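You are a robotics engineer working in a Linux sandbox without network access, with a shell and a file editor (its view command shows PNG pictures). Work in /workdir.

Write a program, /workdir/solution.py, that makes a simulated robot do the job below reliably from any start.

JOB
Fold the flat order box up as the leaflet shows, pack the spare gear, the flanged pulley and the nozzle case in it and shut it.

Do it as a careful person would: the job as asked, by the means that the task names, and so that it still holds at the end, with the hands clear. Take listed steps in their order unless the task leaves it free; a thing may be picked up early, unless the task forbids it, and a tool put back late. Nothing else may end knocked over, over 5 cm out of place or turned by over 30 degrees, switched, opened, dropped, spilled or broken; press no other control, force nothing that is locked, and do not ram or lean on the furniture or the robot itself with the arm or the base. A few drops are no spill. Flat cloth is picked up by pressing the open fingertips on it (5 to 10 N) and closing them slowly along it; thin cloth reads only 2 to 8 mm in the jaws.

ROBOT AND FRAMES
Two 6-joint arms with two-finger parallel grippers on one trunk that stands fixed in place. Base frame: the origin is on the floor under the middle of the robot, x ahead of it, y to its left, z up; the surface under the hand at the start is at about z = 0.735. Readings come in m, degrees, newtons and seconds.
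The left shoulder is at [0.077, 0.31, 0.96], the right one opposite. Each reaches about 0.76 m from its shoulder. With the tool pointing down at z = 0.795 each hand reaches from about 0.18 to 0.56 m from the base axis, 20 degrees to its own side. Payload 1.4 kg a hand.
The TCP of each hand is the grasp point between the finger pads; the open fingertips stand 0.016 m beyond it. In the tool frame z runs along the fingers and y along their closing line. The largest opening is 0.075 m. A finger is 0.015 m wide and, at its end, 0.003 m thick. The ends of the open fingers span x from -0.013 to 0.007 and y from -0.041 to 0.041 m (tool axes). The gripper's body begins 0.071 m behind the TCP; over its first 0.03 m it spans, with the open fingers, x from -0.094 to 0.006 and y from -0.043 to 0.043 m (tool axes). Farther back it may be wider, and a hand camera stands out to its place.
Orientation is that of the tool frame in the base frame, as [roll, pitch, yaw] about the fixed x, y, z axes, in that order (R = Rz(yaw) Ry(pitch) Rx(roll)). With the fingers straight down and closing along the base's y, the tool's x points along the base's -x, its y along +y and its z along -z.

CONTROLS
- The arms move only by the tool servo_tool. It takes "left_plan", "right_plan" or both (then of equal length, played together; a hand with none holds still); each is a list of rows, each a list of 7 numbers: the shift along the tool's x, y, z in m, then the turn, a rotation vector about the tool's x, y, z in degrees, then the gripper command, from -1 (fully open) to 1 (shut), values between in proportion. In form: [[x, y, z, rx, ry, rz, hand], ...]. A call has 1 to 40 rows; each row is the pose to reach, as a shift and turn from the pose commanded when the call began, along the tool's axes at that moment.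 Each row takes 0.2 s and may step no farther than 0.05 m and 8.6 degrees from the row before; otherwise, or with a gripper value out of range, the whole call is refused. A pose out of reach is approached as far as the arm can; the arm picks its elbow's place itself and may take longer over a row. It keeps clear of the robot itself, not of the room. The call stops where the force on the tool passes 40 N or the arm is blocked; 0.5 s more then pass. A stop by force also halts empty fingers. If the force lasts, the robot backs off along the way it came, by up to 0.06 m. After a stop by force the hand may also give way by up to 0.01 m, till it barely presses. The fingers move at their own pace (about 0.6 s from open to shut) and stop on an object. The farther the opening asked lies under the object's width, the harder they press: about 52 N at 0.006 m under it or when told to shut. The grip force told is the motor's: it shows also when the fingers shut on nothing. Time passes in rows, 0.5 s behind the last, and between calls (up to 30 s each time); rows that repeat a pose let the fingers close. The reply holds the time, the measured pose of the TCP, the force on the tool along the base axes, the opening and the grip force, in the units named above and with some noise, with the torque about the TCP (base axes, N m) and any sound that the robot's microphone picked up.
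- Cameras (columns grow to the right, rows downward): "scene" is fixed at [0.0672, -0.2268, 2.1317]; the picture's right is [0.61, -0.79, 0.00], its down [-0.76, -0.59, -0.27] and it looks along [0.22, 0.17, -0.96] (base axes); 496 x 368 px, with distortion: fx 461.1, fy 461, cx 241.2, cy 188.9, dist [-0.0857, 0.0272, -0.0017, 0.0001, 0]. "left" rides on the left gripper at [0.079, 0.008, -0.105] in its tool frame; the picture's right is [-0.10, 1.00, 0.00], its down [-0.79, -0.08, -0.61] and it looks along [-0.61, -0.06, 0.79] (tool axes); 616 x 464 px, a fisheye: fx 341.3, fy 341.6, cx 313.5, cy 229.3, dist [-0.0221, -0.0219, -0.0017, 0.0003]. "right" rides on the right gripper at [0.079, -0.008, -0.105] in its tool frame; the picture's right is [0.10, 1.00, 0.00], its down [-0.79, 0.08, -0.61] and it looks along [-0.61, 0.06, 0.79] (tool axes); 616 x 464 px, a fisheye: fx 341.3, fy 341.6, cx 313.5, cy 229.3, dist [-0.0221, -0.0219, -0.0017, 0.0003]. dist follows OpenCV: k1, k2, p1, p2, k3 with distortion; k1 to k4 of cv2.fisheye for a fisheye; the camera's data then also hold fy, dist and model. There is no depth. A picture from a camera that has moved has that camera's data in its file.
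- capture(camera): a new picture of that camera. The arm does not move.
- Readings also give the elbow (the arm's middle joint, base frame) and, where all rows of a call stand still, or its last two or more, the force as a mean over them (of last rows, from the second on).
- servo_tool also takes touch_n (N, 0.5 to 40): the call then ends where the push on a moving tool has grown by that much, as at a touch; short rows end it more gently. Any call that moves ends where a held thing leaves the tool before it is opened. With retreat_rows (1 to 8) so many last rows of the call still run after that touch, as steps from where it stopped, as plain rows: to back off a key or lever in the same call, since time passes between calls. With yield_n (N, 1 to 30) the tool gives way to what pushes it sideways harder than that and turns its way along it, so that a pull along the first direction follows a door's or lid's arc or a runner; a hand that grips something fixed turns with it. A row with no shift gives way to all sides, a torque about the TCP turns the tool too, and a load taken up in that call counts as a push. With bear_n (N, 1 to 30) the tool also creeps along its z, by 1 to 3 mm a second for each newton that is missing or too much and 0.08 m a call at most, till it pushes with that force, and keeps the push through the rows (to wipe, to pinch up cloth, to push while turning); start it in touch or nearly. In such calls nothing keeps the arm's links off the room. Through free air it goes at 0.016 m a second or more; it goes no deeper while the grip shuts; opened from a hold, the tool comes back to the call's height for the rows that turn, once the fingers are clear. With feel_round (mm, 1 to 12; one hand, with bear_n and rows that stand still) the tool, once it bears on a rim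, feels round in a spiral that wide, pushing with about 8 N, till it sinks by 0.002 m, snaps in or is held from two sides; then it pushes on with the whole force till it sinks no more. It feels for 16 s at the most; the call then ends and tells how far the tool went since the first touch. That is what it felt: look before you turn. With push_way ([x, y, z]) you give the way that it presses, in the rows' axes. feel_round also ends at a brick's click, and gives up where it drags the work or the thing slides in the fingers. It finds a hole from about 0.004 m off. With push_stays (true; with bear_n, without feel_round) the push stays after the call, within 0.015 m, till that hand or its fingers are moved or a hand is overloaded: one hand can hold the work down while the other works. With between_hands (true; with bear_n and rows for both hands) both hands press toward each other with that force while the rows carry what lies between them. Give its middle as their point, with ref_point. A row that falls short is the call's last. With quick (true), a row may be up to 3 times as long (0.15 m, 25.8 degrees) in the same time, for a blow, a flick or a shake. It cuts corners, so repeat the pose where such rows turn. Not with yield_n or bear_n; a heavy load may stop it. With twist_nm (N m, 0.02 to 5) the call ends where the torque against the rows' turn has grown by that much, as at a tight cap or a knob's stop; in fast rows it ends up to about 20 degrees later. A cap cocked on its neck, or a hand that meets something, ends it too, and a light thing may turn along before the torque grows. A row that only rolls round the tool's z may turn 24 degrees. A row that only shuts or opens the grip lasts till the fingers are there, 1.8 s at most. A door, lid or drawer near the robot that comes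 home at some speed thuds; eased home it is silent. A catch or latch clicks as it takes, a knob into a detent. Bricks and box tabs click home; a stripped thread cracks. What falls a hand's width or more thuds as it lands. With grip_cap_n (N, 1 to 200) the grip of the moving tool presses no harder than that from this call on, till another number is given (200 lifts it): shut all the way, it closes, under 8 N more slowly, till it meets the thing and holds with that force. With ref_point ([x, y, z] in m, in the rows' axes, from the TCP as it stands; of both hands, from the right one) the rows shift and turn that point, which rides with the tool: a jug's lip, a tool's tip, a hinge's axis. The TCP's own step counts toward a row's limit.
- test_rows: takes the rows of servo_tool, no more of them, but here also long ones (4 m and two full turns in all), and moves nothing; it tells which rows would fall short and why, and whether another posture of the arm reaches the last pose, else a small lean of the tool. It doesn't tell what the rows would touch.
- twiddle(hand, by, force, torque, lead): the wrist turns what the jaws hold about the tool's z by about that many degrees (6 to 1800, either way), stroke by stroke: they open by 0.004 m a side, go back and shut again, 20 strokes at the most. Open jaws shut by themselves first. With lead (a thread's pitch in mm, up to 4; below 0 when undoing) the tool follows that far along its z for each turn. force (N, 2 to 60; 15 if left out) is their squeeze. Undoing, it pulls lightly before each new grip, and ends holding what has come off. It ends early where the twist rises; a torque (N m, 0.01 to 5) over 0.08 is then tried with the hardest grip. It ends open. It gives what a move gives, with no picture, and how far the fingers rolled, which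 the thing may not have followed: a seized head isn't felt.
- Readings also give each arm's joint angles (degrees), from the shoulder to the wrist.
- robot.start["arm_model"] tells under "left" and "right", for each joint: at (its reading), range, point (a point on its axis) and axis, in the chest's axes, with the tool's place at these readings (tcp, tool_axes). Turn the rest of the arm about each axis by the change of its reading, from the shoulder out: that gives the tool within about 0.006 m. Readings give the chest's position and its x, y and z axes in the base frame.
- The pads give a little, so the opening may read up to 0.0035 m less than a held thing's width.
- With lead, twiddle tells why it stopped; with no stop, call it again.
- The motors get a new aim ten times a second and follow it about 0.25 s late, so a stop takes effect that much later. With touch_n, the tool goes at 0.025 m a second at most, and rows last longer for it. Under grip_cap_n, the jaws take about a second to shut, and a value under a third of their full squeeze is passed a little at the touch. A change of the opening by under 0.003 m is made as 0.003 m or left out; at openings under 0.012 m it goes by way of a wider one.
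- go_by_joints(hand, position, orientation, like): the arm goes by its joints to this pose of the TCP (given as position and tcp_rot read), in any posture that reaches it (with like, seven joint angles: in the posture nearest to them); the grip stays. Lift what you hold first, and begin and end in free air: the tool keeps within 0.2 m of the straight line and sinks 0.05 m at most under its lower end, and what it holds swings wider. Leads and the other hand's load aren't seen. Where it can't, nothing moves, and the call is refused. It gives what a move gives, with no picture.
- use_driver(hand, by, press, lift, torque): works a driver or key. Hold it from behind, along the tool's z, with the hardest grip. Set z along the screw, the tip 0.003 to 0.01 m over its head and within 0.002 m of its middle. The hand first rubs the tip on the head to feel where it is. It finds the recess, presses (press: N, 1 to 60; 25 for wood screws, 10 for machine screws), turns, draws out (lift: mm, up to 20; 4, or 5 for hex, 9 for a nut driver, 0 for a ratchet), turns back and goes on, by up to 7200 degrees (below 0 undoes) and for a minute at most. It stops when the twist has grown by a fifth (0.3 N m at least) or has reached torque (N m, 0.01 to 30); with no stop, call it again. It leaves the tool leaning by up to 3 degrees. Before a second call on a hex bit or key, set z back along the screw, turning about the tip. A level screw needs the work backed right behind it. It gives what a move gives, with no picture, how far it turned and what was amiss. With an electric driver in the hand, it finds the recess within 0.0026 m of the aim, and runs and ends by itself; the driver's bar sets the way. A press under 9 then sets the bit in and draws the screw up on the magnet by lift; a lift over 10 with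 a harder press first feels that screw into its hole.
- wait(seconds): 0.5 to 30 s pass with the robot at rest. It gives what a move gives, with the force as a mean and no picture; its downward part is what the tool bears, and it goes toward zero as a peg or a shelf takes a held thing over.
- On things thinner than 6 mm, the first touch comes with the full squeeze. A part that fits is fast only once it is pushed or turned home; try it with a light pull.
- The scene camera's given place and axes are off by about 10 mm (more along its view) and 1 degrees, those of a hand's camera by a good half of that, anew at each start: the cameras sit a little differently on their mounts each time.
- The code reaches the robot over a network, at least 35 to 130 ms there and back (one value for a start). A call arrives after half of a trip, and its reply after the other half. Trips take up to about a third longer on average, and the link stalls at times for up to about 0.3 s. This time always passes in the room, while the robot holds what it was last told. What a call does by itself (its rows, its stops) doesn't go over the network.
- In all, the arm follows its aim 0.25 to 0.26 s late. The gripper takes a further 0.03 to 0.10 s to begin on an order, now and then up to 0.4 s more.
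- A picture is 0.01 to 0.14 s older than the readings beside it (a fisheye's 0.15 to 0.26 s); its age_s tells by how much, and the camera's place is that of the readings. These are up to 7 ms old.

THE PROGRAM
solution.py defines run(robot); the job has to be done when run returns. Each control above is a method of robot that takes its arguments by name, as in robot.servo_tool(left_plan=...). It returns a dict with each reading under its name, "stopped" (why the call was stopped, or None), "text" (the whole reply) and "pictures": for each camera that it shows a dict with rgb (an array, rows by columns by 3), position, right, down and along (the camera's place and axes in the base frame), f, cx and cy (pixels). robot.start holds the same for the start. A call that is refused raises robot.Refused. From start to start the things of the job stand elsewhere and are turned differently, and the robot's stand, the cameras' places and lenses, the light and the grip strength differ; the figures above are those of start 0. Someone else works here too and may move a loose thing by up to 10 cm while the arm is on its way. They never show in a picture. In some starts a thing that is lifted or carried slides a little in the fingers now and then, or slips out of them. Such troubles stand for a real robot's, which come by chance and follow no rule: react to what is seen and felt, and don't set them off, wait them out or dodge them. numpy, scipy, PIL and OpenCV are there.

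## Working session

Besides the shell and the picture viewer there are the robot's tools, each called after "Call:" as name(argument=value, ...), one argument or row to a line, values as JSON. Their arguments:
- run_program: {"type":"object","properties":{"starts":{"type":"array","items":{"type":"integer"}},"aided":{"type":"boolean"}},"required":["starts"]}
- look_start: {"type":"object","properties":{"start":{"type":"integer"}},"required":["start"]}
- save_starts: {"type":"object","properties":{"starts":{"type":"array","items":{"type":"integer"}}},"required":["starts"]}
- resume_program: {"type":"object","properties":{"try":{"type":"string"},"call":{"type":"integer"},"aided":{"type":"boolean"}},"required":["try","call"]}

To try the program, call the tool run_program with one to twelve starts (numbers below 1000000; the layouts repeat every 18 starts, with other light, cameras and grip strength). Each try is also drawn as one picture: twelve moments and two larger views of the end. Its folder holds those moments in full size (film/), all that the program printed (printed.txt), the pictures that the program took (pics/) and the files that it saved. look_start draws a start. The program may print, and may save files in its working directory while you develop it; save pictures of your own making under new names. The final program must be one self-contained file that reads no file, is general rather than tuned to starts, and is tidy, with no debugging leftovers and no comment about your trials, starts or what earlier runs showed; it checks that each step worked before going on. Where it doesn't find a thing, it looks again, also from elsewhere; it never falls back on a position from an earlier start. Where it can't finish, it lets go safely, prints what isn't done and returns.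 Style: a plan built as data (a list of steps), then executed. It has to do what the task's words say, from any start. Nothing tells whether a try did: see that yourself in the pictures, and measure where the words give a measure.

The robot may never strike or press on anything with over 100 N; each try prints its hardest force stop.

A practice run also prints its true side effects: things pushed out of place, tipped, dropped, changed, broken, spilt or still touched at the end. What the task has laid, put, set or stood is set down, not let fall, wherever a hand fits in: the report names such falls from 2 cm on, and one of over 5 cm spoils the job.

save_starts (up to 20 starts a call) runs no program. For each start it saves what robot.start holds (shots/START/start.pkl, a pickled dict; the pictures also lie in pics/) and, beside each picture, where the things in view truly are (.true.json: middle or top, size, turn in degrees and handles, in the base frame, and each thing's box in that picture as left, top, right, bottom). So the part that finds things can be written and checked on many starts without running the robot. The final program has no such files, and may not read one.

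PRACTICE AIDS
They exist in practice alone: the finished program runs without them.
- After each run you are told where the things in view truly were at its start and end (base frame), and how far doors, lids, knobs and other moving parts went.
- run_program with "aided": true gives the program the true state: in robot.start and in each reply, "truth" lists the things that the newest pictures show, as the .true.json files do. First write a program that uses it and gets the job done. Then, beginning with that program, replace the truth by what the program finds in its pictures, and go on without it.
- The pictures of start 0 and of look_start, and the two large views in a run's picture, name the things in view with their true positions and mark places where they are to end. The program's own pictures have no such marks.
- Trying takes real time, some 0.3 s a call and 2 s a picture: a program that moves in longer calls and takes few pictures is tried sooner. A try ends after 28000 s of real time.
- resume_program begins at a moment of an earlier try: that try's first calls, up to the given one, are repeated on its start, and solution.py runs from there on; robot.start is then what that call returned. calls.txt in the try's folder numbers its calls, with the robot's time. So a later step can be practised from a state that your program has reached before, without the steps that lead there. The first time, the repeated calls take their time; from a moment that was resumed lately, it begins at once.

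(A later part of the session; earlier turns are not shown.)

Call:
run_program(
  starts=[54,55,56,57],
  aided=true,
)

```text
start 54: the program ran to its end; ended at 1351 s after 591 calls; force stops 0; side effects: flanged pulley was let fall 4 cm into its place; picture: runs/115_start54/film.png
truly, at the start (base frame, m): flat order box middle [0.456, -0.183, 0.736], turned 148.0 degrees; spare gear middle [0.43, 0.135, 0.754], turned -77.0 degrees; flat order box inside top [0.455, -0.185, 0.738], turned 148.0 degrees; flanged pulley middle [0.511, 0.154, 0.754], turned -77.0 degrees; nozzle case middle [0.591, 0.173, 0.754], turned -73.0 degrees; flat order box right side middle [0.358, -0.121, 0.736], turned to 0.0 degrees (shut 90.0, open 0.0); flat order box right back ear middle [0.304, -0.206, 0.736], turned to 0.0 degrees (shut 90.0, open 0.0); flat order box right front ear middle [0.413, -0.035, 0.736], turned to -0.0 degrees (shut 90.0, open 0.0); flat order box back wall middle [0.402, -0.269, 0.736], turned to -0.0 degrees (shut 90.0, open 0.0); flat order box right lid wing middle [0.26, -0.295, 0.736], turned to 0.0 degrees (shut 90.0, open 0.0); flat order box front wall middle [0.51, -0.098, 0.736], turned to -0.0 degrees (shut 90.0, open 0.0); flat order box lid middle [0.35, -0.349, 0.736], turned to -0.0 degrees (shut 90.0, open 0.0); flat order box wall top middle [0.524, -0.075, 0.736], turned to -0.0 degrees (shut 90.0, open 0.0); flat order box inner wall middle [0.539, -0.053, 0.736], turned to 0.0 degrees (shut 90.0, open 0.0); flat order box left side middle [0.553, -0.246, 0.736], turned to 0.0 degrees (shut 90.0, open 0.0); flat order box left back ear middle [0.499, -0.33, 0.736], turned to 0.0 degrees (shut 90.0, open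 0.0)
truly, at the end (base frame, m): flat order box middle [0.404, -0.092, 0.736], turned 175.0 degrees; flat order box inside top [0.404, -0.093, 0.738], turned 175.0 degrees; order board middle [0.506, 0.152, 0.74], turned -77.0 degrees; flat order box wall top middle [0.41, -0.018, 0.785], turned to 88.3 degrees (shut 90.0, open 0.0); flat order box front wall middle [0.41, -0.015, 0.761], turned to 89.4 degrees (shut 90.0, open 0.0); flat order box inner wall middle [0.409, -0.022, 0.761], turned to 90.9 degrees (shut 90.0, open 0.0); flat order box right back ear middle [0.333, -0.16, 0.761], turned to 89.4 degrees (shut 90.0, open 0.0); flat order box lid flap middle [0.409, -0.027, 0.76], turned to 85.4 degrees (shut 90.0, open 0.0); flat order box back wall middle [0.397, -0.169, 0.761], turned to 87.5 degrees (shut 90.0, open 0.0); flat order box right side middle [0.312, -0.084, 0.761], turned to 89.6 degrees (shut 90.0, open 0.0); flat order box right lid wing middle [0.319, -0.089, 0.764], turned to 96.5 degrees (shut 90.0, open 0.0); flat order box lid middle [0.403, -0.099, 0.782], turned to 94.3 degrees (shut 90.0, open 0.0); flat order box left lid wing middle [0.489, -0.103, 0.764], turned to 94.2 degrees (shut 90.0, open 0.0); flat order box left side middle [0.495, -0.099, 0.761], turned to 89.6 degrees (shut 90.0, open 0.0)
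truly, parts that move: flat order box right side turns from 90 (shut) to 0 (open) degrees: 0 at the start, 0 to 154.2 on the way, 89.6 at the end; flat order box right back ear turns from 90 (shut) to 0 (open) degrees: 0 at the start, -46.6 to 159 on the way, 89.4 at the end; flat order box right front ear turns from 90 (shut) to 0 (open) degrees: -0 at the start, -46.2 to 156.9 on the way, 89.6 at the end; flat order box back wall turns from 90 (shut) to 0 (open) degrees: -0 at the start, -0.9 to 90.5 on the way, 87.5 at the end; flat order box right lid wing turns from 90 (shut) to 0 (open) degrees: 0 at the start, 0 to 172 on the way, 96.5 at the end; flat order box front wall turns from 90 (shut) to 0 (open) degrees: -0 at the start, -5.3 to 90.5 on the way, 89.4 at the end; flat order box lid turns from 90 (shut) to 0 (open) degrees: -0 at the start, -0.5 to 94.3 on the way, 94.3 at the end; flat order box wall top turns from 90 (shut) to 0 (open) degrees: -0 at the start, -0.2 to 98.3 on the way, 88.3 at the end

start 55: the program ran to its end; ended at 1353 s after 597 calls; force stops 0; side effects: none; picture: runs/115_start55/film.png
truly, at the start (base frame, m): flat order box middle [0.484, -0.169, 0.736], turned 158.0 degrees; spare gear middle [0.429, 0.148, 0.754], turned -92.0 degrees; flat order box inside top [0.484, -0.171, 0.738], turned 158.0 degrees; flanged pulley middle [0.512, 0.145, 0.754], turned -92.0 degrees; nozzle case middle [0.595, 0.142, 0.754], turned -88.0 degrees; flat order box right back ear middle [0.34, -0.219, 0.736], turned to 0.0 degrees (shut 90.0, open 0.0); flat order box right side middle [0.377, -0.126, 0.736], turned to 0.0 degrees (shut 90.0, open 0.0); order board middle [0.507, 0.145, 0.74], turned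 -92.0 degrees; flat order box right lid wing middle [0.312, -0.315, 0.736], turned to 0.0 degrees (shut 90.0, open 0.0); flat order box right front ear middle [0.416, -0.031, 0.736], turned to -0.0 degrees (shut 90.0, open 0.0); flat order box back wall middle [0.447, -0.263, 0.736], turned to -0.0 degrees (shut 90.0, open 0.0); flat order box lid middle [0.411, -0.351, 0.736], turned to 0.0 degrees (shut 90.0, open 0.0); flat order box front wall middle [0.522, -0.076, 0.736], turned to -0.0 degrees (shut 90.0, open 0.0); flat order box wall top middle [0.532, -0.05, 0.736], turned to -0.0 degrees (shut 90.0, open 0.0); flat order box inner wall middle [0.542, -0.025, 0.736], turned to 0.0 degrees (shut 90.0, open 0.0); flat order box lid flap middle [0.377, -0.436, 0.736], turned to 0.0 degrees (shut 90.0, open 0.0)
truly, at the end (base frame, m): flat order box inside top [0.402, -0.09, 0.738], turned 175.0 degrees; order board middle [0.507, 0.145, 0.74], turned -92.0 degrees; flat order box wall top middle [0.408, -0.015, 0.785], turned to 89.4 degrees (shut 90.0, open 0.0); flat order box front wall middle [0.408, -0.012, 0.761], turned to 89.4 degrees (shut 90.0, open 0.0); flat order box right back ear middle [0.332, -0.157, 0.761], turned to 89.4 degrees (shut 90.0, open 0.0); flat order box inner wall middle [0.408, -0.019, 0.761], turned to 89.8 degrees (shut 90.0, open 0.0); flat order box lid flap middle [0.407, -0.024, 0.759], turned to 85.0 degrees (shut 90.0, open 0.0); flat order box back wall middle [0.396, -0.166, 0.761], turned to 87.5 degrees (shut 90.0, open 0.0); flat order box right side middle [0.311, -0.081, 0.761], turned to 89.7 degrees (shut 90.0, open 0.0); flat order box right lid wing middle [0.314, -0.086, 0.763], turned to 87.8 degrees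 (shut 90.0, open 0.0); flat order box lid middle [0.402, -0.096, 0.782], turned to 94.7 degrees (shut 90.0, open 0.0); flat order box left side middle [0.493, -0.096, 0.761], turned to 89.7 degrees (shut 90.0, open 0.0); flat order box left lid wing middle [0.487, -0.1, 0.763], turned to 93.8 degrees (shut 90.0, open 0.0)
truly, parts that move: flat order box right back ear turns from 90 (shut) to 0 (open) degrees: 0 at the start, -39.2 to 159 on the way, 89.4 at the end; flat order box right side turns from 90 (shut) to 0 (open) degrees: 0 at the start, 0 to 151.9 on the way, 89.7 at the end; flat order box right lid wing turns from 90 (shut) to 0 (open) degrees: 0 at the start, 0 to 161.8 on the way, 87.8 at the end; flat order box right front ear turns from 90 (shut) to 0 (open) degrees: -0 at the start, -38.8 to 157.2 on the way, 89.6 at the end; flat order box back wall turns from 90 (shut) to 0 (open) degrees: -0 at the start, -0.7 to 90.5 on the way, 87.5 at the end; flat order box lid turns from 90 (shut) to 0 (open) degrees: 0 at the start, -0.4 to 94.7 on the way, 94.7 at the end; flat order box front wall turns from 90 (shut) to 0 (open) degrees: -0 at the start, -8.8 to 90.5 on the way, 89.4 at the end; flat order box wall top turns from 90 (shut) to 0 (open) degrees: -0 at the start, -0.2 to 98.3 on the way, 89.4 at the end

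start 56: the program ran to its end; ended at 1514 s after 644 calls; force stops 0; side effects: order pulley was dropped, not set down; flanged pulley was let fall 6 cm into its place; picture: runs/115_start56/film.png
truly, at the start (base frame, m): flat order box middle [0.485, -0.198, 0.736], turned -174.0 degrees; spare gear middle [0.408, 0.135, 0.754], turned -101.0 degrees; flat order box inside top [0.485, -0.2, 0.738], turned -174.0 degrees; flanged pulley middle [0.489, 0.119, 0.754], turned -101.0 degrees; nozzle case middle [0.571, 0.104, 0.754], turned -97.0 degrees; flat order box right side middle [0.37, -0.21, 0.736], turned to 0.0 degrees (shut 90.0, open 0.0); flat order box right front ear middle [0.359, -0.108, 0.736], turned to -0.0 degrees (shut 90.0, open 0.0); flat order box right back ear middle [0.381, -0.31, 0.736], turned to 0.0 degrees (shut 90.0, open 0.0); flat order box front wall middle [0.474, -0.098, 0.736], turned to -0.0 degrees (shut 90.0, open 0.0); flat order box wall top middle [0.471, -0.071, 0.736], turned to -0.0 degrees (shut 90.0, open 0.0); flat order box inner wall middle [0.468, -0.044, 0.736], turned to 0.0 degrees (shut 90.0, open 0.0); flat order box back wall middle [0.496, -0.298, 0.736], turned to -0.0 degrees (shut 90.0, open 0.0); flat order box right lid wing middle [0.401, -0.407, 0.736], turned to 0.0 degrees (shut 90.0, open 0.0); flat order box lid middle [0.506, -0.393, 0.736], turned to 0.0 degrees (shut 90.0, open 0.0); flat order box left side middle [0.6, -0.186, 0.736], turned to 0.0 degrees (shut 90.0, open 0.0); flat order box left front ear middle [0.589, -0.084, 0.736], turned to -0.0 degrees (shut 90.0, open 0.0)
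truly, at the end (base frame, m): flat order box middle [0.399, -0.107, 0.736], turned 173.0 degrees; spare gear middle [0.359, -0.128, 0.746], turned 146.0 degrees; flat order box inside top [0.399, -0.108, 0.738], turned 173.0 degrees; flanged pulley middle [0.41, -0.073, 0.746], turned -142.0 degrees; nozzle case middle [0.571, 0.104, 0.754], turned -97.0 degrees; flat order box lid flap middle [0.38, -0.273, 0.91], turned to 51.9 degrees (shut 90.0, open 0.0); flat order box right lid wing middle [0.297, -0.227, 0.838], turned to 88.8 degrees (shut 90.0, open 0.0); flat order box lid middle [0.382, -0.253, 0.827], turned to 33.1 degrees (shut 90.0, open 0.0); order board middle [0.484, 0.12, 0.74], turned -101.0 degrees; flat order box left lid wing middle [0.469, -0.247, 0.838], turned to 94.9 degrees (shut 90.0, open 0.0); flat order box wall top middle [0.408, -0.034, 0.785], turned to 90.2 degrees (shut 90.0, open 0.0); flat order box right back ear middle [0.326, -0.175, 0.761], turned to 84.3 degrees (shut 90.0, open 0.0); flat order box back wall middle [0.388, -0.203, 0.749], turned to 32.3 degrees (shut 90.0, open 0.0); flat order box front wall middle [0.408, -0.03, 0.761], turned to 89.4 degrees (shut 90.0, open 0.0); flat order box inner wall middle [0.407, -0.038, 0.761], turned to 88.9 degrees (shut 90.0, open 0.0); flat order box left back ear middle [0.455, -0.189, 0.761], turned to 84.9 degrees (shut 90.0, open 0.0)
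truly, parts that move: flat order box right side turns from 90 (shut) to 0 (open) degrees: 0 at the start, 0 to 150.1 on the way, 89.5 at the end; flat order box right front ear turns from 90 (shut) to 0 (open) degrees: -0 at the start, -31.3 to 156.9 on the way, 89.6 at the end; flat order box right back ear turns from 90 (shut) to 0 (open) degrees: 0 at the start, -31.7 to 158.5 on the way, 84.3 at the end; flat order box front wall turns from 90 (shut) to 0 (open) degrees: -0 at the start, -7.4 to 91.4 on the way, 89.4 at the end; flat order box wall top turns from 90 (shut) to 0 (open) degrees: -0 at the start, -0.2 to 99.1 on the way, 90.2 at the end; flat order box inner wall turns from 90 (shut) to 0 (open) degrees: 0 at the start, -0.1 to 110.9 on the way, 88.9 at the end; flat order box back wall turns from 90 (shut) to 0 (open) degrees: -0 at the start, -0.8 to 87.8 on the way, 32.3 at the end; flat order box right lid wing turns from 90 (shut) to 0 (open) degrees: 0 at the start, 0 to 159.4 on the way, 88.8 at the end

start 57: the program ran to its end; ended at 780 s after 333 calls; force stops 1, the hardest at 40 N; side effects: order box is still touched; picture: runs/115_start57/film.png
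truly, at the start (base frame, m): flat order box middle [0.489, -0.182, 0.736], turned 177.0 degrees; spare gear middle [0.403, 0.12, 0.754], turned -78.0 degrees; flat order box inside top [0.489, -0.184, 0.738], turned 177.0 degrees; flanged pulley middle [0.484, 0.138, 0.754], turned -78.0 degrees; nozzle case middle [0.565, 0.156, 0.754], turned -74.0 degrees; flat order box right side middle [0.373, -0.176, 0.736], turned to 0.0 degrees (shut 90.0, open 0.0); flat order box right front ear middle [0.379, -0.074, 0.736], turned to -0.0 degrees (shut 90.0, open 0.0); flat order box right back ear middle [0.368, -0.276, 0.736], turned to 0.0 degrees (shut 90.0, open 0.0); flat order box front wall middle [0.494, -0.082, 0.736], turned to -0.0 degrees (shut 90.0, open 0.0); flat order box wall top middle [0.496, -0.054, 0.736], turned to -0.0 degrees (shut 90.0, open 0.0); flat order box back wall middle [0.483, -0.283, 0.736], turned to -0.0 degrees (shut 90.0, open 0.0); flat order box inner wall middle [0.497, -0.028, 0.736], turned to 0.0 degrees (shut 90.0, open 0.0); flat order box right lid wing middle [0.373, -0.376, 0.736], turned to 0.0 degrees (shut 90.0, open 0.0); flat order box left side middle [0.604, -0.189, 0.736], turned to 0.0 degrees (shut 90.0, open 0.0); flat order box lid middle [0.478, -0.378, 0.736], turned to 0.0 degrees (shut 90.0, open 0.0); flat order box left front ear middle [0.61, -0.087, 0.736], turned to -0.0 degrees (shut 90.0, open 0.0)
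truly, at the end (base frame, m): flat order box middle [0.442, -0.192, 0.736], turned -160.0 degrees; spare gear middle [0.403, 0.12, 0.754], turned -78.0 degrees; flat order box inside top [0.443, -0.194, 0.738], turned -160.0 degrees; flanged pulley middle [0.484, 0.138, 0.754], turned -78.0 degrees; nozzle case middle [0.565, 0.156, 0.754], turned -74.0 degrees; flat order box front wall middle [0.416, -0.12, 0.761], turned to 89.4 degrees (shut 90.0, open 0.0); flat order box inner wall middle [0.418, -0.127, 0.761], turned to 89.3 degrees (shut 90.0, open 0.0); flat order box wall top middle [0.417, -0.123, 0.785], turned to 89.9 degrees (shut 90.0, open 0.0); flat order box right front ear middle [0.359, -0.144, 0.761], turned to 89.6 degrees (shut 90.0, open 0.0); flat order box right side middle [0.356, -0.223, 0.761], turned to 90.0 degrees (shut 90.0, open 0.0); flat order box left side middle [0.528, -0.161, 0.761], turned to 90.0 degrees (shut 90.0, open 0.0); flat order box right back ear middle [0.407, -0.287, 0.76], turned to 81.7 degrees (shut 90.0, open 0.0); flat order box left back ear middle [0.529, -0.242, 0.76], turned to 84.2 degrees (shut 90.0, open 0.0); flat order box back wall middle [0.476, -0.287, 0.736], turned to -0.0 degrees (shut 90.0, open 0.0); flat order box right lid wing middle [0.411, -0.415, 0.737], turned to 0.1 degrees (shut 90.0, open 0.0); flat order box lid middle [0.509, -0.377, 0.736], turned to -0.0 degrees (shut 90.0, open 0.0)
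truly, parts that move: flat order box right side turns from 90 (shut) to 0 (open) degrees: 0 at the start, 0 to 152.6 on the way, 90 at the end; flat order box right front ear turns from 90 (shut) to 0 (open) degrees: -0 at the start, -41.1 to 157.2 on the way, 89.6 at the end; flat order box right back ear turns from 90 (shut) to 0 (open) degrees: 0 at the start, -41.5 to 159 on the way, 81.7 at the end; flat order box front wall turns from 90 (shut) to 0 (open) degrees: -0 at the start, -7.7 to 90.5 on the way, 89.4 at the end; flat order box wall top turns from 90 (shut) to 0 (open) degrees: -0 at the start, -0.2 to 98.3 on the way, 89.9 at the end; flat order box back wall turns from 90 (shut) to 0 (open) degrees: -0 at the start, -0.4 to 1.9 on the way, -0 at the end; flat order box inner wall turns from 90 (shut) to 0 (open) degrees: 0 at the start, -0.1 to 110.6 on the way, 89.3 at the end; flat order box right lid wing turns from 90 (shut) to 0 (open) degrees: 0 at the start, 0 to 0.1 on the way, 0.1 at the end
```

```bash
cd /workdir; python3 lg.py 115
```

```text
54: [] [1] rs19, rs33, <SHIFT before 2 -44,-63,-3> rs32, [2] ?r56.69 <RECOVER ['the box does not look as expected']> ls1, ls0, ?r64.45 rs34, ls11, ls27, ls40, [3] rs85, !l118:rs+8 rs43, ls89 lfe-16 lbe-17, [4] rs84 rfe-11 rbe-12, rs91 rfe-25 rbe-18, !r159:rbe+8 [5] !l162:rbe+7 !r165:rbe+7 rfe82, [6] rbe82, [7] lbe80, lbe84, <SHIFT before 8 74,33,-1> rs91, [8] ?l205.27 <RECOVER ['the box does not look as expected']> lfe-17, lfe-16, ?r215.44 rs90, rs90, lfe79, [9] t5, t7, t9, [10] t60, [11] f42 t43, [12] f90 t83 i96, [13] <SHIFT before 14 83,-5,-13> [14] ?l324.43 <RECOVER ['the box does not look as expected']> b-1 l2, b-3 l4, ?r334.45 b33 l30 fl1, [15] ?r354.73 b42 l32, !r360:b-7l+8 [16] rw76, <SHIFT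 before 17 43,-75,10> <(shift: the left hand cannot reach [0.532, -0.125, 0.757])> <RECOVER ['the left hand cannot reach [0.532, -0.125, 0.757]']> b41 l27 rw76, b19 l21 rw76, !r381:b-22 [17] rw76, <RECOVER ['the box has moved']> b38 l31 rw76, b38 l30 rw76, rw76, rw82, b34 rw96, [18] lw83, [19] lw93, [20] b37 l30 fl54, [21] rw100, <SHIFT before 22 59,-22,1> !l452:l+7 [22] ?l468.36 <RECOVER ['the box does not look as expected']> b36 l29, b36 l29, [21] !l483:l+7 !l495:l+8 [23] fl55, fl55, l25 fl56, [24] fl55, ?r543.76 b45 l31 rw95, [25] l59, l59 fl72, b88 l87 fl88, [26] fl87, l93, <LEFT []>
55: [] [1] rs19, rs34, [2] rs37, ls10, ls27, ls36, <SHIFT before 3 75,-12,-1> rs37, [3] ?r109.64 <RECOVER ['the box does not look as expected']> ls40, ls26, !r117:ls-10 ?r117.31 ls36, rs83, !l128:rs+7 rs43, ls86 lfe-16 lbe-13, [4] rs83 rfe-9 rbe-10, rs91 rfe-19 rbe-20, <SHIFT before 5 49,26,-5> rs90, [5] ?l184.55 <RECOVER ['the box does not look as expected']> rfe-20, rfe-17, ?r194.47 rs86, rs90, rs87 rfe82, [6] rbe82, [7] lbe79, lbe83, [8] lfe80, [9] t5, t7, t10, [10] t59, [11] f42 t45, <SHIFT before 12 49,-24,-13> rs86, [12] ?r312.46 <RECOVER ['the box does not look as expected']> f45, f91, !r321:f+51 ?r321.29 rs87, f89 t82 i97, [13] [14] b34 l34 fl1, [15] !r383:l+8 b42 l36 fl4, [16] b38 rw80, [17] rw88, <SHIFT before 18 -57,60,-5> [18] ?l410.38 <RECOVER ['the box does not look as expected']> b26 l31 lw2, !r421:b-12 b30 l46 lw-25, !r421:b-8l+18lw-26 ?r421.45 b35 l32 lw2, lw79, [19] lw93, [20] b35 l35 fl52, [21] rw86, [22] [23] fl52, fl52, ?l496.77 fl52, <SHIFT before 24 85,-31,-13> fl52, [24] ?l511.52 <RECOVER ['the box does not look as expected']> b40 l28, b38 l31, ?r522.43 [23] b44 l38, [25] l62, l65 fl72, b88 l88 fl88, [26] fl87, l93, <LEFT []>
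56: [] [1] rs17, rs32, [2] rs31, ls6, ls25, ls36, [3] rs84, rs43, ls88 lfe-13 lbe-15, <SHIFT before 4 77,-35,5> lfe-13, rs46, [4] ?l141.42 <RECOVER ['the box does not look as expected']> rs45, rs122, !r151:rs+77 ?r151.41 rs54, rs45, rs85 rfe-14 rbe-14, [5] rfe82, [6] rbe82, [7] lbe80, lbe83, [8] lfe80, <SHIFT before 9 -7,-50,14> rs85, [9] ?r232.35 <RECOVER ['the box does not look as expected']> t-2 i-0, t7 i2, !r241:t+7 ?r241.35 rs86, t3, t8, t11, [10] t62, <SHIFT before 11 62,-26,9> rs85, [11] ?r308.30 <RECOVER ['the box does not look as expected']> f1, f52, !r317:f+51 ?r317.45 rs85, f43 t45, [12] f89 t82 i93, [13] [14] b33 l34 fl-1, [15] b39 l37, [16] l33 rw77, !r402:l+8 [17] rw89, [18] b30 lw79, <SHIFT before 19 71,39,5> [19] ?l421.27 <RECOVER ['the box does not look as expected']> b30 l32 lw78, b136 l44 lw92, !r431:b+104l+14lw+11 ?r431.70 lw93, [20] b34 l34 fl52, [21] <SHIFT before 22 28,-91,-13> [22] ?l482.71 <RECOVER ['the left hand cannot reach [0.453, -0.167, 0.799]']> b33 l34, b33 l34, [21] <RECOVER ['the flanged pulley has moved']> b33 l33, b33 l32, lw98, <RECOVER ['the flanged pulley has moved']> b33 l33, b33 l33, lw102, <RECOVER ['the flanged pulley has moved']> b33 l33 rw89, b33 l33 rw89, rw89 lw99, <RECOVER ['the flanged pulley has moved']> b34 l32 rw89, b33 l33 rw89, rw89 lw101, <RECOVER ['the flanged pulley has moved']> b35 l31 rw89, b34 l32 rw89, rw89 lw99, <RECOVER ['the flanged pulley has moved']> b35 l32 rw89, b35 l31 rw89, rw89, <LEFT ['pack the flanged pulley']>
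57: [] <SHIFT before 1 -90,8,4> [1] ?r36.37 <RECOVER ['the box does not look as expected']> rs-0, rs5, ?r44.42 rs-1, rs21, rs36, [2] rs36, ls4, ls16, ls31, [3] rs88, !l134:rs+9 rs48, ls87 lfe-14 lbe-13, [4] lfe-13, rs84 rfe-10 rbe-11, rs90 rfe-20 rbe-22, [5] rfe82, [6] rbe82, <SHIFT before 7 59,-79,10> rs91, [7] ?l205.45 <RECOVER ['the box does not look as expected']> lbe-13, lbe-29, !r215:lbe-17 ?r215.36 rs88, rs90, lbe81, lbe85, [8] lfe79, [9] t5, t8, [10] t60, [11] f40 t45, [12] f90 t82 i97, [13] <SHIFT before 14 36,-45,5> <TROUBLE a move was stopped: stopped in row 2 (left hand): the force on the tool passed its limit at 40 N (the readings are from after the stop); the c>
```

```bash
cd /workdir; tail -n 9 runs/115_start57/full.txt | cut -c1-250; echo; awk '/SHIFT before 22/,/^23 /' runs/115_start54/full.txt | cut -c1-150
```

```text
  SHIFT before 14 36,-45,5
     r 193,242,214 e -1,-1,1 F 0,0,1 R 2,-1,1 w75 
     l 22,-70,65 e 0,-3,-4 F 0,0,-1 R -1,1,2 w40 
  l329 n144 .93  |  | E -6,-7,-1 
     l -1,-71,23 e 1,-2,-1 F -1,0,-2 R -2,3,1 w9 @407,-155,195 
     l -16,-21,24 e -1,0,-2 F -1,1,-12 R 1,-1,9 w9 @443,-195,200 
   !! stopped in row 2 (left hand): the force on the tool passed its limit at 40 N (the readings are from after the stop); the commanded pose is now the measured one
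     l 1,-80,6 e 0,0,0 F 0,0,0 R 2,-4,0 w18 @442,-192,200 
TROUBLE a move was stopped: stopped in row 2 (left hand): the force on the tool passed its limit at 40 N (the readings are from after the stop); the commanded pose is now the measured one @442,-192,200 

  SHIFT before 22 59,-22,1
     l 25,-73,61 e -2,0,0 F -2,1,-3 R -1,1,2 w40 
  l452 n153 .93  |  | E -2,5,1 b-3 l+7 rw+4
     l 2,-73,21 e -2,0,1 F -1,1,-2 R -2,1,1 w9 
     l -54,-56,20 e -5,0,2 F -1,0,-10 R -1,0,8 w9 @459,-114,176 
     l 33,-75,69 e -3,2,5 F 0,0,0 R 5,-4,-1 w36 t=89 
     l 149,-385,187 e -1,1,-2 F 0,1,-5 R 2,-1,0 w75 
  SHIFTED @459,-114,176 t=89 l=30 
22 pack the flanged pulley (call 456, 1113s) 
  part pulley None 511,154,746,103,0
     l 52,-234,220 e 0,0,1 F 0,1,-2 R -3,1,-2 w75 
  part pulley 510,155,746,173 511,154,746,103,0
     l -56,-260,221 e -1,0,0 F -1,0,-4 R -5,1,-2 w75 
  part pulley 510,159,746,155 511,154,746,103,0
   # left 23 80,30,180
     l -69,-259,59 e -1,1,-1 F -2,1,-4 R 1,0,2 w75 
     l -68,-259,57 e -2,1,2 F -2,1,-4 R -1,0,1 w75 
  l463 n40 .83  |  | E -13,8,2 l+4 rw+4
  part pulley 503,160,746,163 511,154,746,103,0
     l -32,-270,35 e -4,1,2 F -2,1,-2 R -2,2,1 w75 
     l -36,-269,37 e 0,0,0 F -1,1,0 R -2,1,-1 w75 
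     l -48,-268,15 e 0,0,0 F -1,1,-2 R -1,-1,1 w43 
     l -41,-9,70 e -1,1,3 F -1,1,-2 R -6,5,0 w42 
  l468 n136 .36  |  | E -9,11,1 l+4
  RECOVER ['the box does not look as expected'] 
   !! stopped in row 3 (left hand): the force on the tool changed by as much as was asked; the commanded pose now lies on the row's line, as far along
     l -41,-9,68 e 0,0,0 F 0,0,0 R -5,4,0 w42 
     l -40,-9,63 e 0,0,5 F 0,0,0 R 3,-2,0 w63 
     l -40,-28,103 e -1,-1,-1 F 1,-2,3 R 6,-5,0 w63 
     l -39,-28,105 e -2,-1,0 F 1,-2,4 R -4,3,0 w63 
     r 162,342,213 e 0,0,0 F 0,0,0 R 0,0,1 w75 
     r 162,342,252 e 0,1,1 F 0,0,2 R -3,1,-2 w75 
     r 162,342,252 e 0,1,1 F 0,0,1 R -2,1,-1 w75 
     l 132,-380,185 e 0,0,0 F 0,0,0 R 3,0,0 w75 
     r 36,17,220 e -2,2,2 F 0,0,1 R -4,-2,-2 w75 
  r480 n156 .92 b~36 l~29 |  | E -3,4,1 rw+4
  r480 n155 .93 b~36 l~29 |  | E -5,5,1 rw+4
     r 165,342,215 e 0,-1,0 F 0,0,-1 R 2,-1,2 w75 
21 pack the spare gear (call 481, 1161s) 
     l 22,-71,63 e 0,-2,-2 F -1,0,-2 R 0,0,2 w40 
  l483 n153 .93  |  | E -4,5,1 b-3 l+7 rw+4
     l 0,-73,22 e 0,0,0 F -1,0,-1 R -2,2,1 w9 i=91 
     l 55,-78,22 e 2,0,0 F 1,0,-7 R 4,-2,9 w9 @406,-102,174 
     l 29,-73,72 e 1,0,2 F 1,0,1 R 2,-4,-1 w36 @404,-98,175 
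     l 122,-80,220 e 0,0,0 F 0,1,-1 R 2,-3,1 w75 
  part e gear 360,-122,736,118 361,-118,738,39,0
   # left 28 40,15,180
     l 40,19,55 e 1,-2,-2 F 0,0,-2 R 0,1,1 w57 
     l 42,17,52 e -1,1,2 F 0,0,-1 R -1,2,0 w57 
  l491 n142 .90  | @404,-98,175  | E -3,3,1 l+4
  part e gear 359,-118,736,140 361,-118,738,39,0
     l 44,22,29 e -1,0,0 F 0,0,-2 R -2,1,1 w57 
     l 40,27,5 e -1,0,-1 F 0,0,0 R -3,4,1 w42 
     l 42,8,74 e 0,1,5 F 0,0,0 R 4,-4,1 w42 
  l495 n130 .78  |  | E -3,4,1 b-4 l+8
     l 41,21,31 e 1,2,0 F 0,1,-2 R -4,6,0 w42 
     l 41,24,30 e 1,-2,0 F 0,0,-1 R 2,-2,-1 w42 
     l 43,21,28 e -1,1,3 F 0,0,1 R 6,-7,-1 w42 
     l 43,27,5 e -1,2,1 F 0,1,-4 R 1,-2,2 w42 
     l 42,30,7 e 0,-1,-1 F 0,1,-2 R 2,-2,-1 w56 
     l 42,20,80 e 0,1,5 F 0,-1,3 R -1,2,0 w75 
  l502 n128 .93  |  | E -3,4,1 l+4 rw+4
  part e gear 359,-115,736,76 361,-117,738,176,0
     l -49,-270,218 e 1,2,2 F 0,0,-1 R 4,-1,2 w75 
  part pulley 429,-87,736,176 431,-82,738,20,0
     l 66,-93,220 e 0,-1,1 F 0,1,-1 R 3,-2,0 w75 
  part pulley 430,-81,736,127 431,-82,738,20,0
   # left 18 40,25,200
     l -14,-27,53 e 0,-1,-2 F -1,1,-2 R -1,1,2 w58 
     l -14,-29,50 e -1,0,1 F 0,0,0 R -3,3,1 w58 
  l509 n163 .92  |  | E -3,4,1 
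  part pulley 432,-80,736,121 431,-82,738,20,0
     l -23,-23,27 e -1,1,1 F -1,0,-1 R -2,2,1 w58 
     l -26,-22,29 e 2,-1,-1 F 0,0,0 R -2,1,-1 w58 
     l -34,-15,7 e 2,0,-1 F 0,0,-1 R -1,1,0 w42 
     l -32,0,76 e 0,0,-1 F 0,0,-1 R -1,1,1 w42 
  l514 n164 .83  |  | E -3,4,1 l+4
     l -39,19,30 e 0,0,-1 F 0,0,-1 R -5,7,1 w42 
     l -42,27,5 e -1,2,2 F 0,1,-4 R -6,6,4 w42 
     l -43,28,7 e 0,1,0 F 0,1,-1 R -5,4,0 w56 
     l -37,17,80 e -1,1,4 F 0,0,1 R -3,4,-1 w75 
  l519 n154 .91  |  | E -3,5,1 l+4
  part pulley 443,-119,736,97 443,-121,738,176,0
23 pack the nozzle case (call 519, 1224s) 
```

```bash
cd /workdir; awk '/SHIFT before 22/,/^LEFT/' runs/115_start56/full.txt | cut -c1-130 | head -90
```

```text
  SHIFT before 22 28,-91,-13
     l 22,-71,65 e 1,-2,-4 F -1,0,-2 R 0,0,2 w40 
  l473 n158 .91  |  | E -2,5,1 
     l -1,-72,22 e 1,-1,0 F -1,0,-1 R 0,-1,1 w9 @405,-98,174 i=89 
     l -52,15,22 e 1,3,0 F 0,1,-9 R -6,6,7 w9 @436,-183,163 
     l 30,-74,70 e 0,1,4 F 1,0,2 R 6,-6,-2 w36 t=91 
     l 236,-411,186 e 0,1,-1 F 0,0,-1 R 3,-1,1 w75 l=34 
  SHIFTED @436,-182,163 t=91 i=88 l=34 
22 pack the flanged pulley (call 477, 1155s) 
  part pulley 487,129,746,26 489,119,746,79,0
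     l -29,-239,221 e -1,0,0 F 0,0,1 R -5,2,-1 w75 
  part pulley 484,122,746,151 489,119,746,79,0
   # left 27 60,30,200
     l -43,-228,60 e 0,-2,-1 F -1,0,-3 R 0,0,2 w75 
     l -43,-229,59 e 0,0,0 F -1,0,-3 R 0,0,2 w75 
  l482 n77 .71  |  | E -19,30,5 b-4
  part pulley 484,125,746,158 489,119,746,79,0
     l 3,-287,36 e -2,0,1 F 0,0,0 R -3,1,1 w75 
     l -2,-286,39 e 2,-1,-1 F -1,0,-1 R -3,1,0 w75 
     l -14,-282,17 e 2,-1,-2 F -1,0,-2 R -2,1,1 w42 
     l -32,-5,76 e 2,-1,-4 F -1,1,-2 R 4,-3,0 w42 
  l487 n171 .86  |  | E -3,3,0 
  RECOVER ['the left hand cannot reach [0.453, -0.167, 0.799]'] 
   !! stopped in row 2 (left hand): the force on the tool changed by as much as was asked; the commanded pose now lies on the row'
     l -9,-28,76 e 0,0,0 F 0,0,0 R -2,3,0 w42 
     l -8,-28,76 e 0,0,0 F 0,0,1 R -2,2,0 w63 
     l 3,-45,104 e -3,-1,6 F 1,-1,3 R 8,-8,1 w63 
     l 2,-45,130 e -2,-1,2 F 2,-2,5 R -2,0,0 w63 
     r 80,297,214 e 0,0,0 F 0,0,0 R 0,0,0 w75 
     r 81,296,232 e -1,1,0 F 0,0,1 R -2,1,-1 w75 
     l 233,-408,185 e -1,0,0 F 0,0,0 R 2,0,1 w75 
     r 33,20,219 e -1,2,1 F 0,0,1 R -1,-1,0 w75 
  r498 n146 .93 b~33 l~34 |  | E -3,3,0 l+3
  r498 n146 .93 b~33 l~34 |  | E -3,3,0 l+3
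     r 80,298,215 e 1,-1,0 F 0,0,-1 R 3,-1,1 w75 
21 pack the spare gear (call 499, 1200s) 
     l 21,-73,63 e 1,0,-2 F -1,1,-2 R -3,4,1 w40 
  l501 n158 .93  |  | E -2,4,0 
     l -1,-71,24 e 1,-2,-2 F -1,0,-2 R 0,-1,2 w9 @436,-186,162 
     l 70,-131,24 e 3,-5,-2 F -1,0,-10 R 1,-4,11 w9 @400,-111,173 
     l 30,-74,72 e 0,1,2 F 1,0,2 R 3,-2,-2 w36 @399,-107,173 
     l 118,-79,222 e 1,0,0 F 0,1,-1 R 3,-2,1 w75 
  part e gear 355,-124,736,117 357,-123,738,12,0
   # left 22 40,15,180
     l 43,22,57 e 3,-2,-4 F -1,1,-5 R 0,-1,2 w57 
     l 46,20,50 e -1,1,3 F 0,1,-3 R 2,-4,1 w57 
  l509 n144 .89  | @399,-107,173  | E -5,5,1 
  part e gear 354,-121,736,131 357,-123,738,12,0
     l 43,20,28 e -2,0,1 F 0,0,-2 R 3,-4,1 w57 
     l 43,18,27 e -1,1,2 F 0,0,0 R -1,1,1 w57 
     l 39,23,4 e -2,1,0 F 0,0,0 R -1,1,1 w41 
     l 45,9,75 e -3,0,4 F 0,0,0 R -3,4,0 w41 
  l514 n142 .86  |  | E -2,5,1 
     l 40,22,32 e 2,0,-1 F 0,0,0 R 0,1,1 w41 
     l 42,21,29 e 0,1,1 F 0,0,0 R -2,2,1 w41 
     l 42,21,30 e 0,1,1 F 0,0,0 R -6,8,0 w41 
     l 42,28,4 e 0,1,2 F 0,1,-4 R -5,6,3 w41 
     l 42,28,4 e 0,1,2 F 0,0,0 R -4,5,1 w55 
     l 44,20,81 e -2,1,4 F 0,-1,4 R 0,0,-2 w75 
  l521 n140 .87  |  | E -2,5,1 
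  part e gear 356,-125,736,89 359,-128,738,146,0
     l -26,-246,219 e -2,1,2 F 0,0,0 R 7,-4,2 w75 
  part pulley 407,-79,736,175 410,-73,738,38,0
     l 87,-106,222 e 1,-1,0 F -1,1,-1 R 3,-2,1 w75 
  part pulley 406,-77,736,174 410,-73,738,38,0
   # left 24 0,30,200
     l -4,-46,52 e 0,-2,-3 F 0,0,-1 R -2,1,1 w75 
     l -4,-47,50 e -1,-1,-1 F 0,0,0 R -1,1,0 w75 
  l528 n116 .88  |  | E -2,5,1 
  part pulley None 410,-73,738,38,0
  RECOVER ['the flanged pulley has moved'] 
     l -4,-47,51 e -1,-1,-1 F 0,0,0 R -2,0,0 w75 
     l -2,-68,82 e -1,0,3 F 0,0,1 R 3,-2,-1 w75 
     l -2,-68,231 e 0,0,2 F 1,-1,2 R -5,2,-2 w75 
     r 92,350,214 e -1,-1,1 F 0,0,0 R 0,0,1 w75 
     r 93,349,233 e -2,0,0 F 0,0,2 R -1,0,-2 w75 
     l 105,-372,186 e 1,-1,-1 F 0,0,-1 R 2,-1,1 w75 
     r 33,21,220 e -2,2,1 F 0,0,1 R -5,-4,-2 w75 
  r538 n141 .97 b~33 l~33 |  | E -2,3,1 
  r538 n141 .97 b~33 l~32 |  | E -1,4,1 
     r 93,350,216 e 0,-2,-1 F 0,0,-2 R 0,-1,2 w75 
  part pulley None 410,-73,738,38,0
     l 58,-233,220 e 0,-1,1 F 0,0,2 R -3,2,-2 w75 
  part pulley 407,-83,736,175 410,-73,738,38,0
     l 88,-105,221 e -1,-1,0 F 0,0,0 R 2,-2,1 w75 
  part pulley 408,-79,736,175 410,-73,738,38,0
   # left 23 0,30,200
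     l -7,-47,52 e 1,-1,-3 F 0,0,-1 R -1,0,1 w75 
     l -6,-47,51 e 0,-1,-2 F 0,0,0 R -1,0,1 w75 
  l546 n119 .90 lw~98 |  | E -2,4,1 
```

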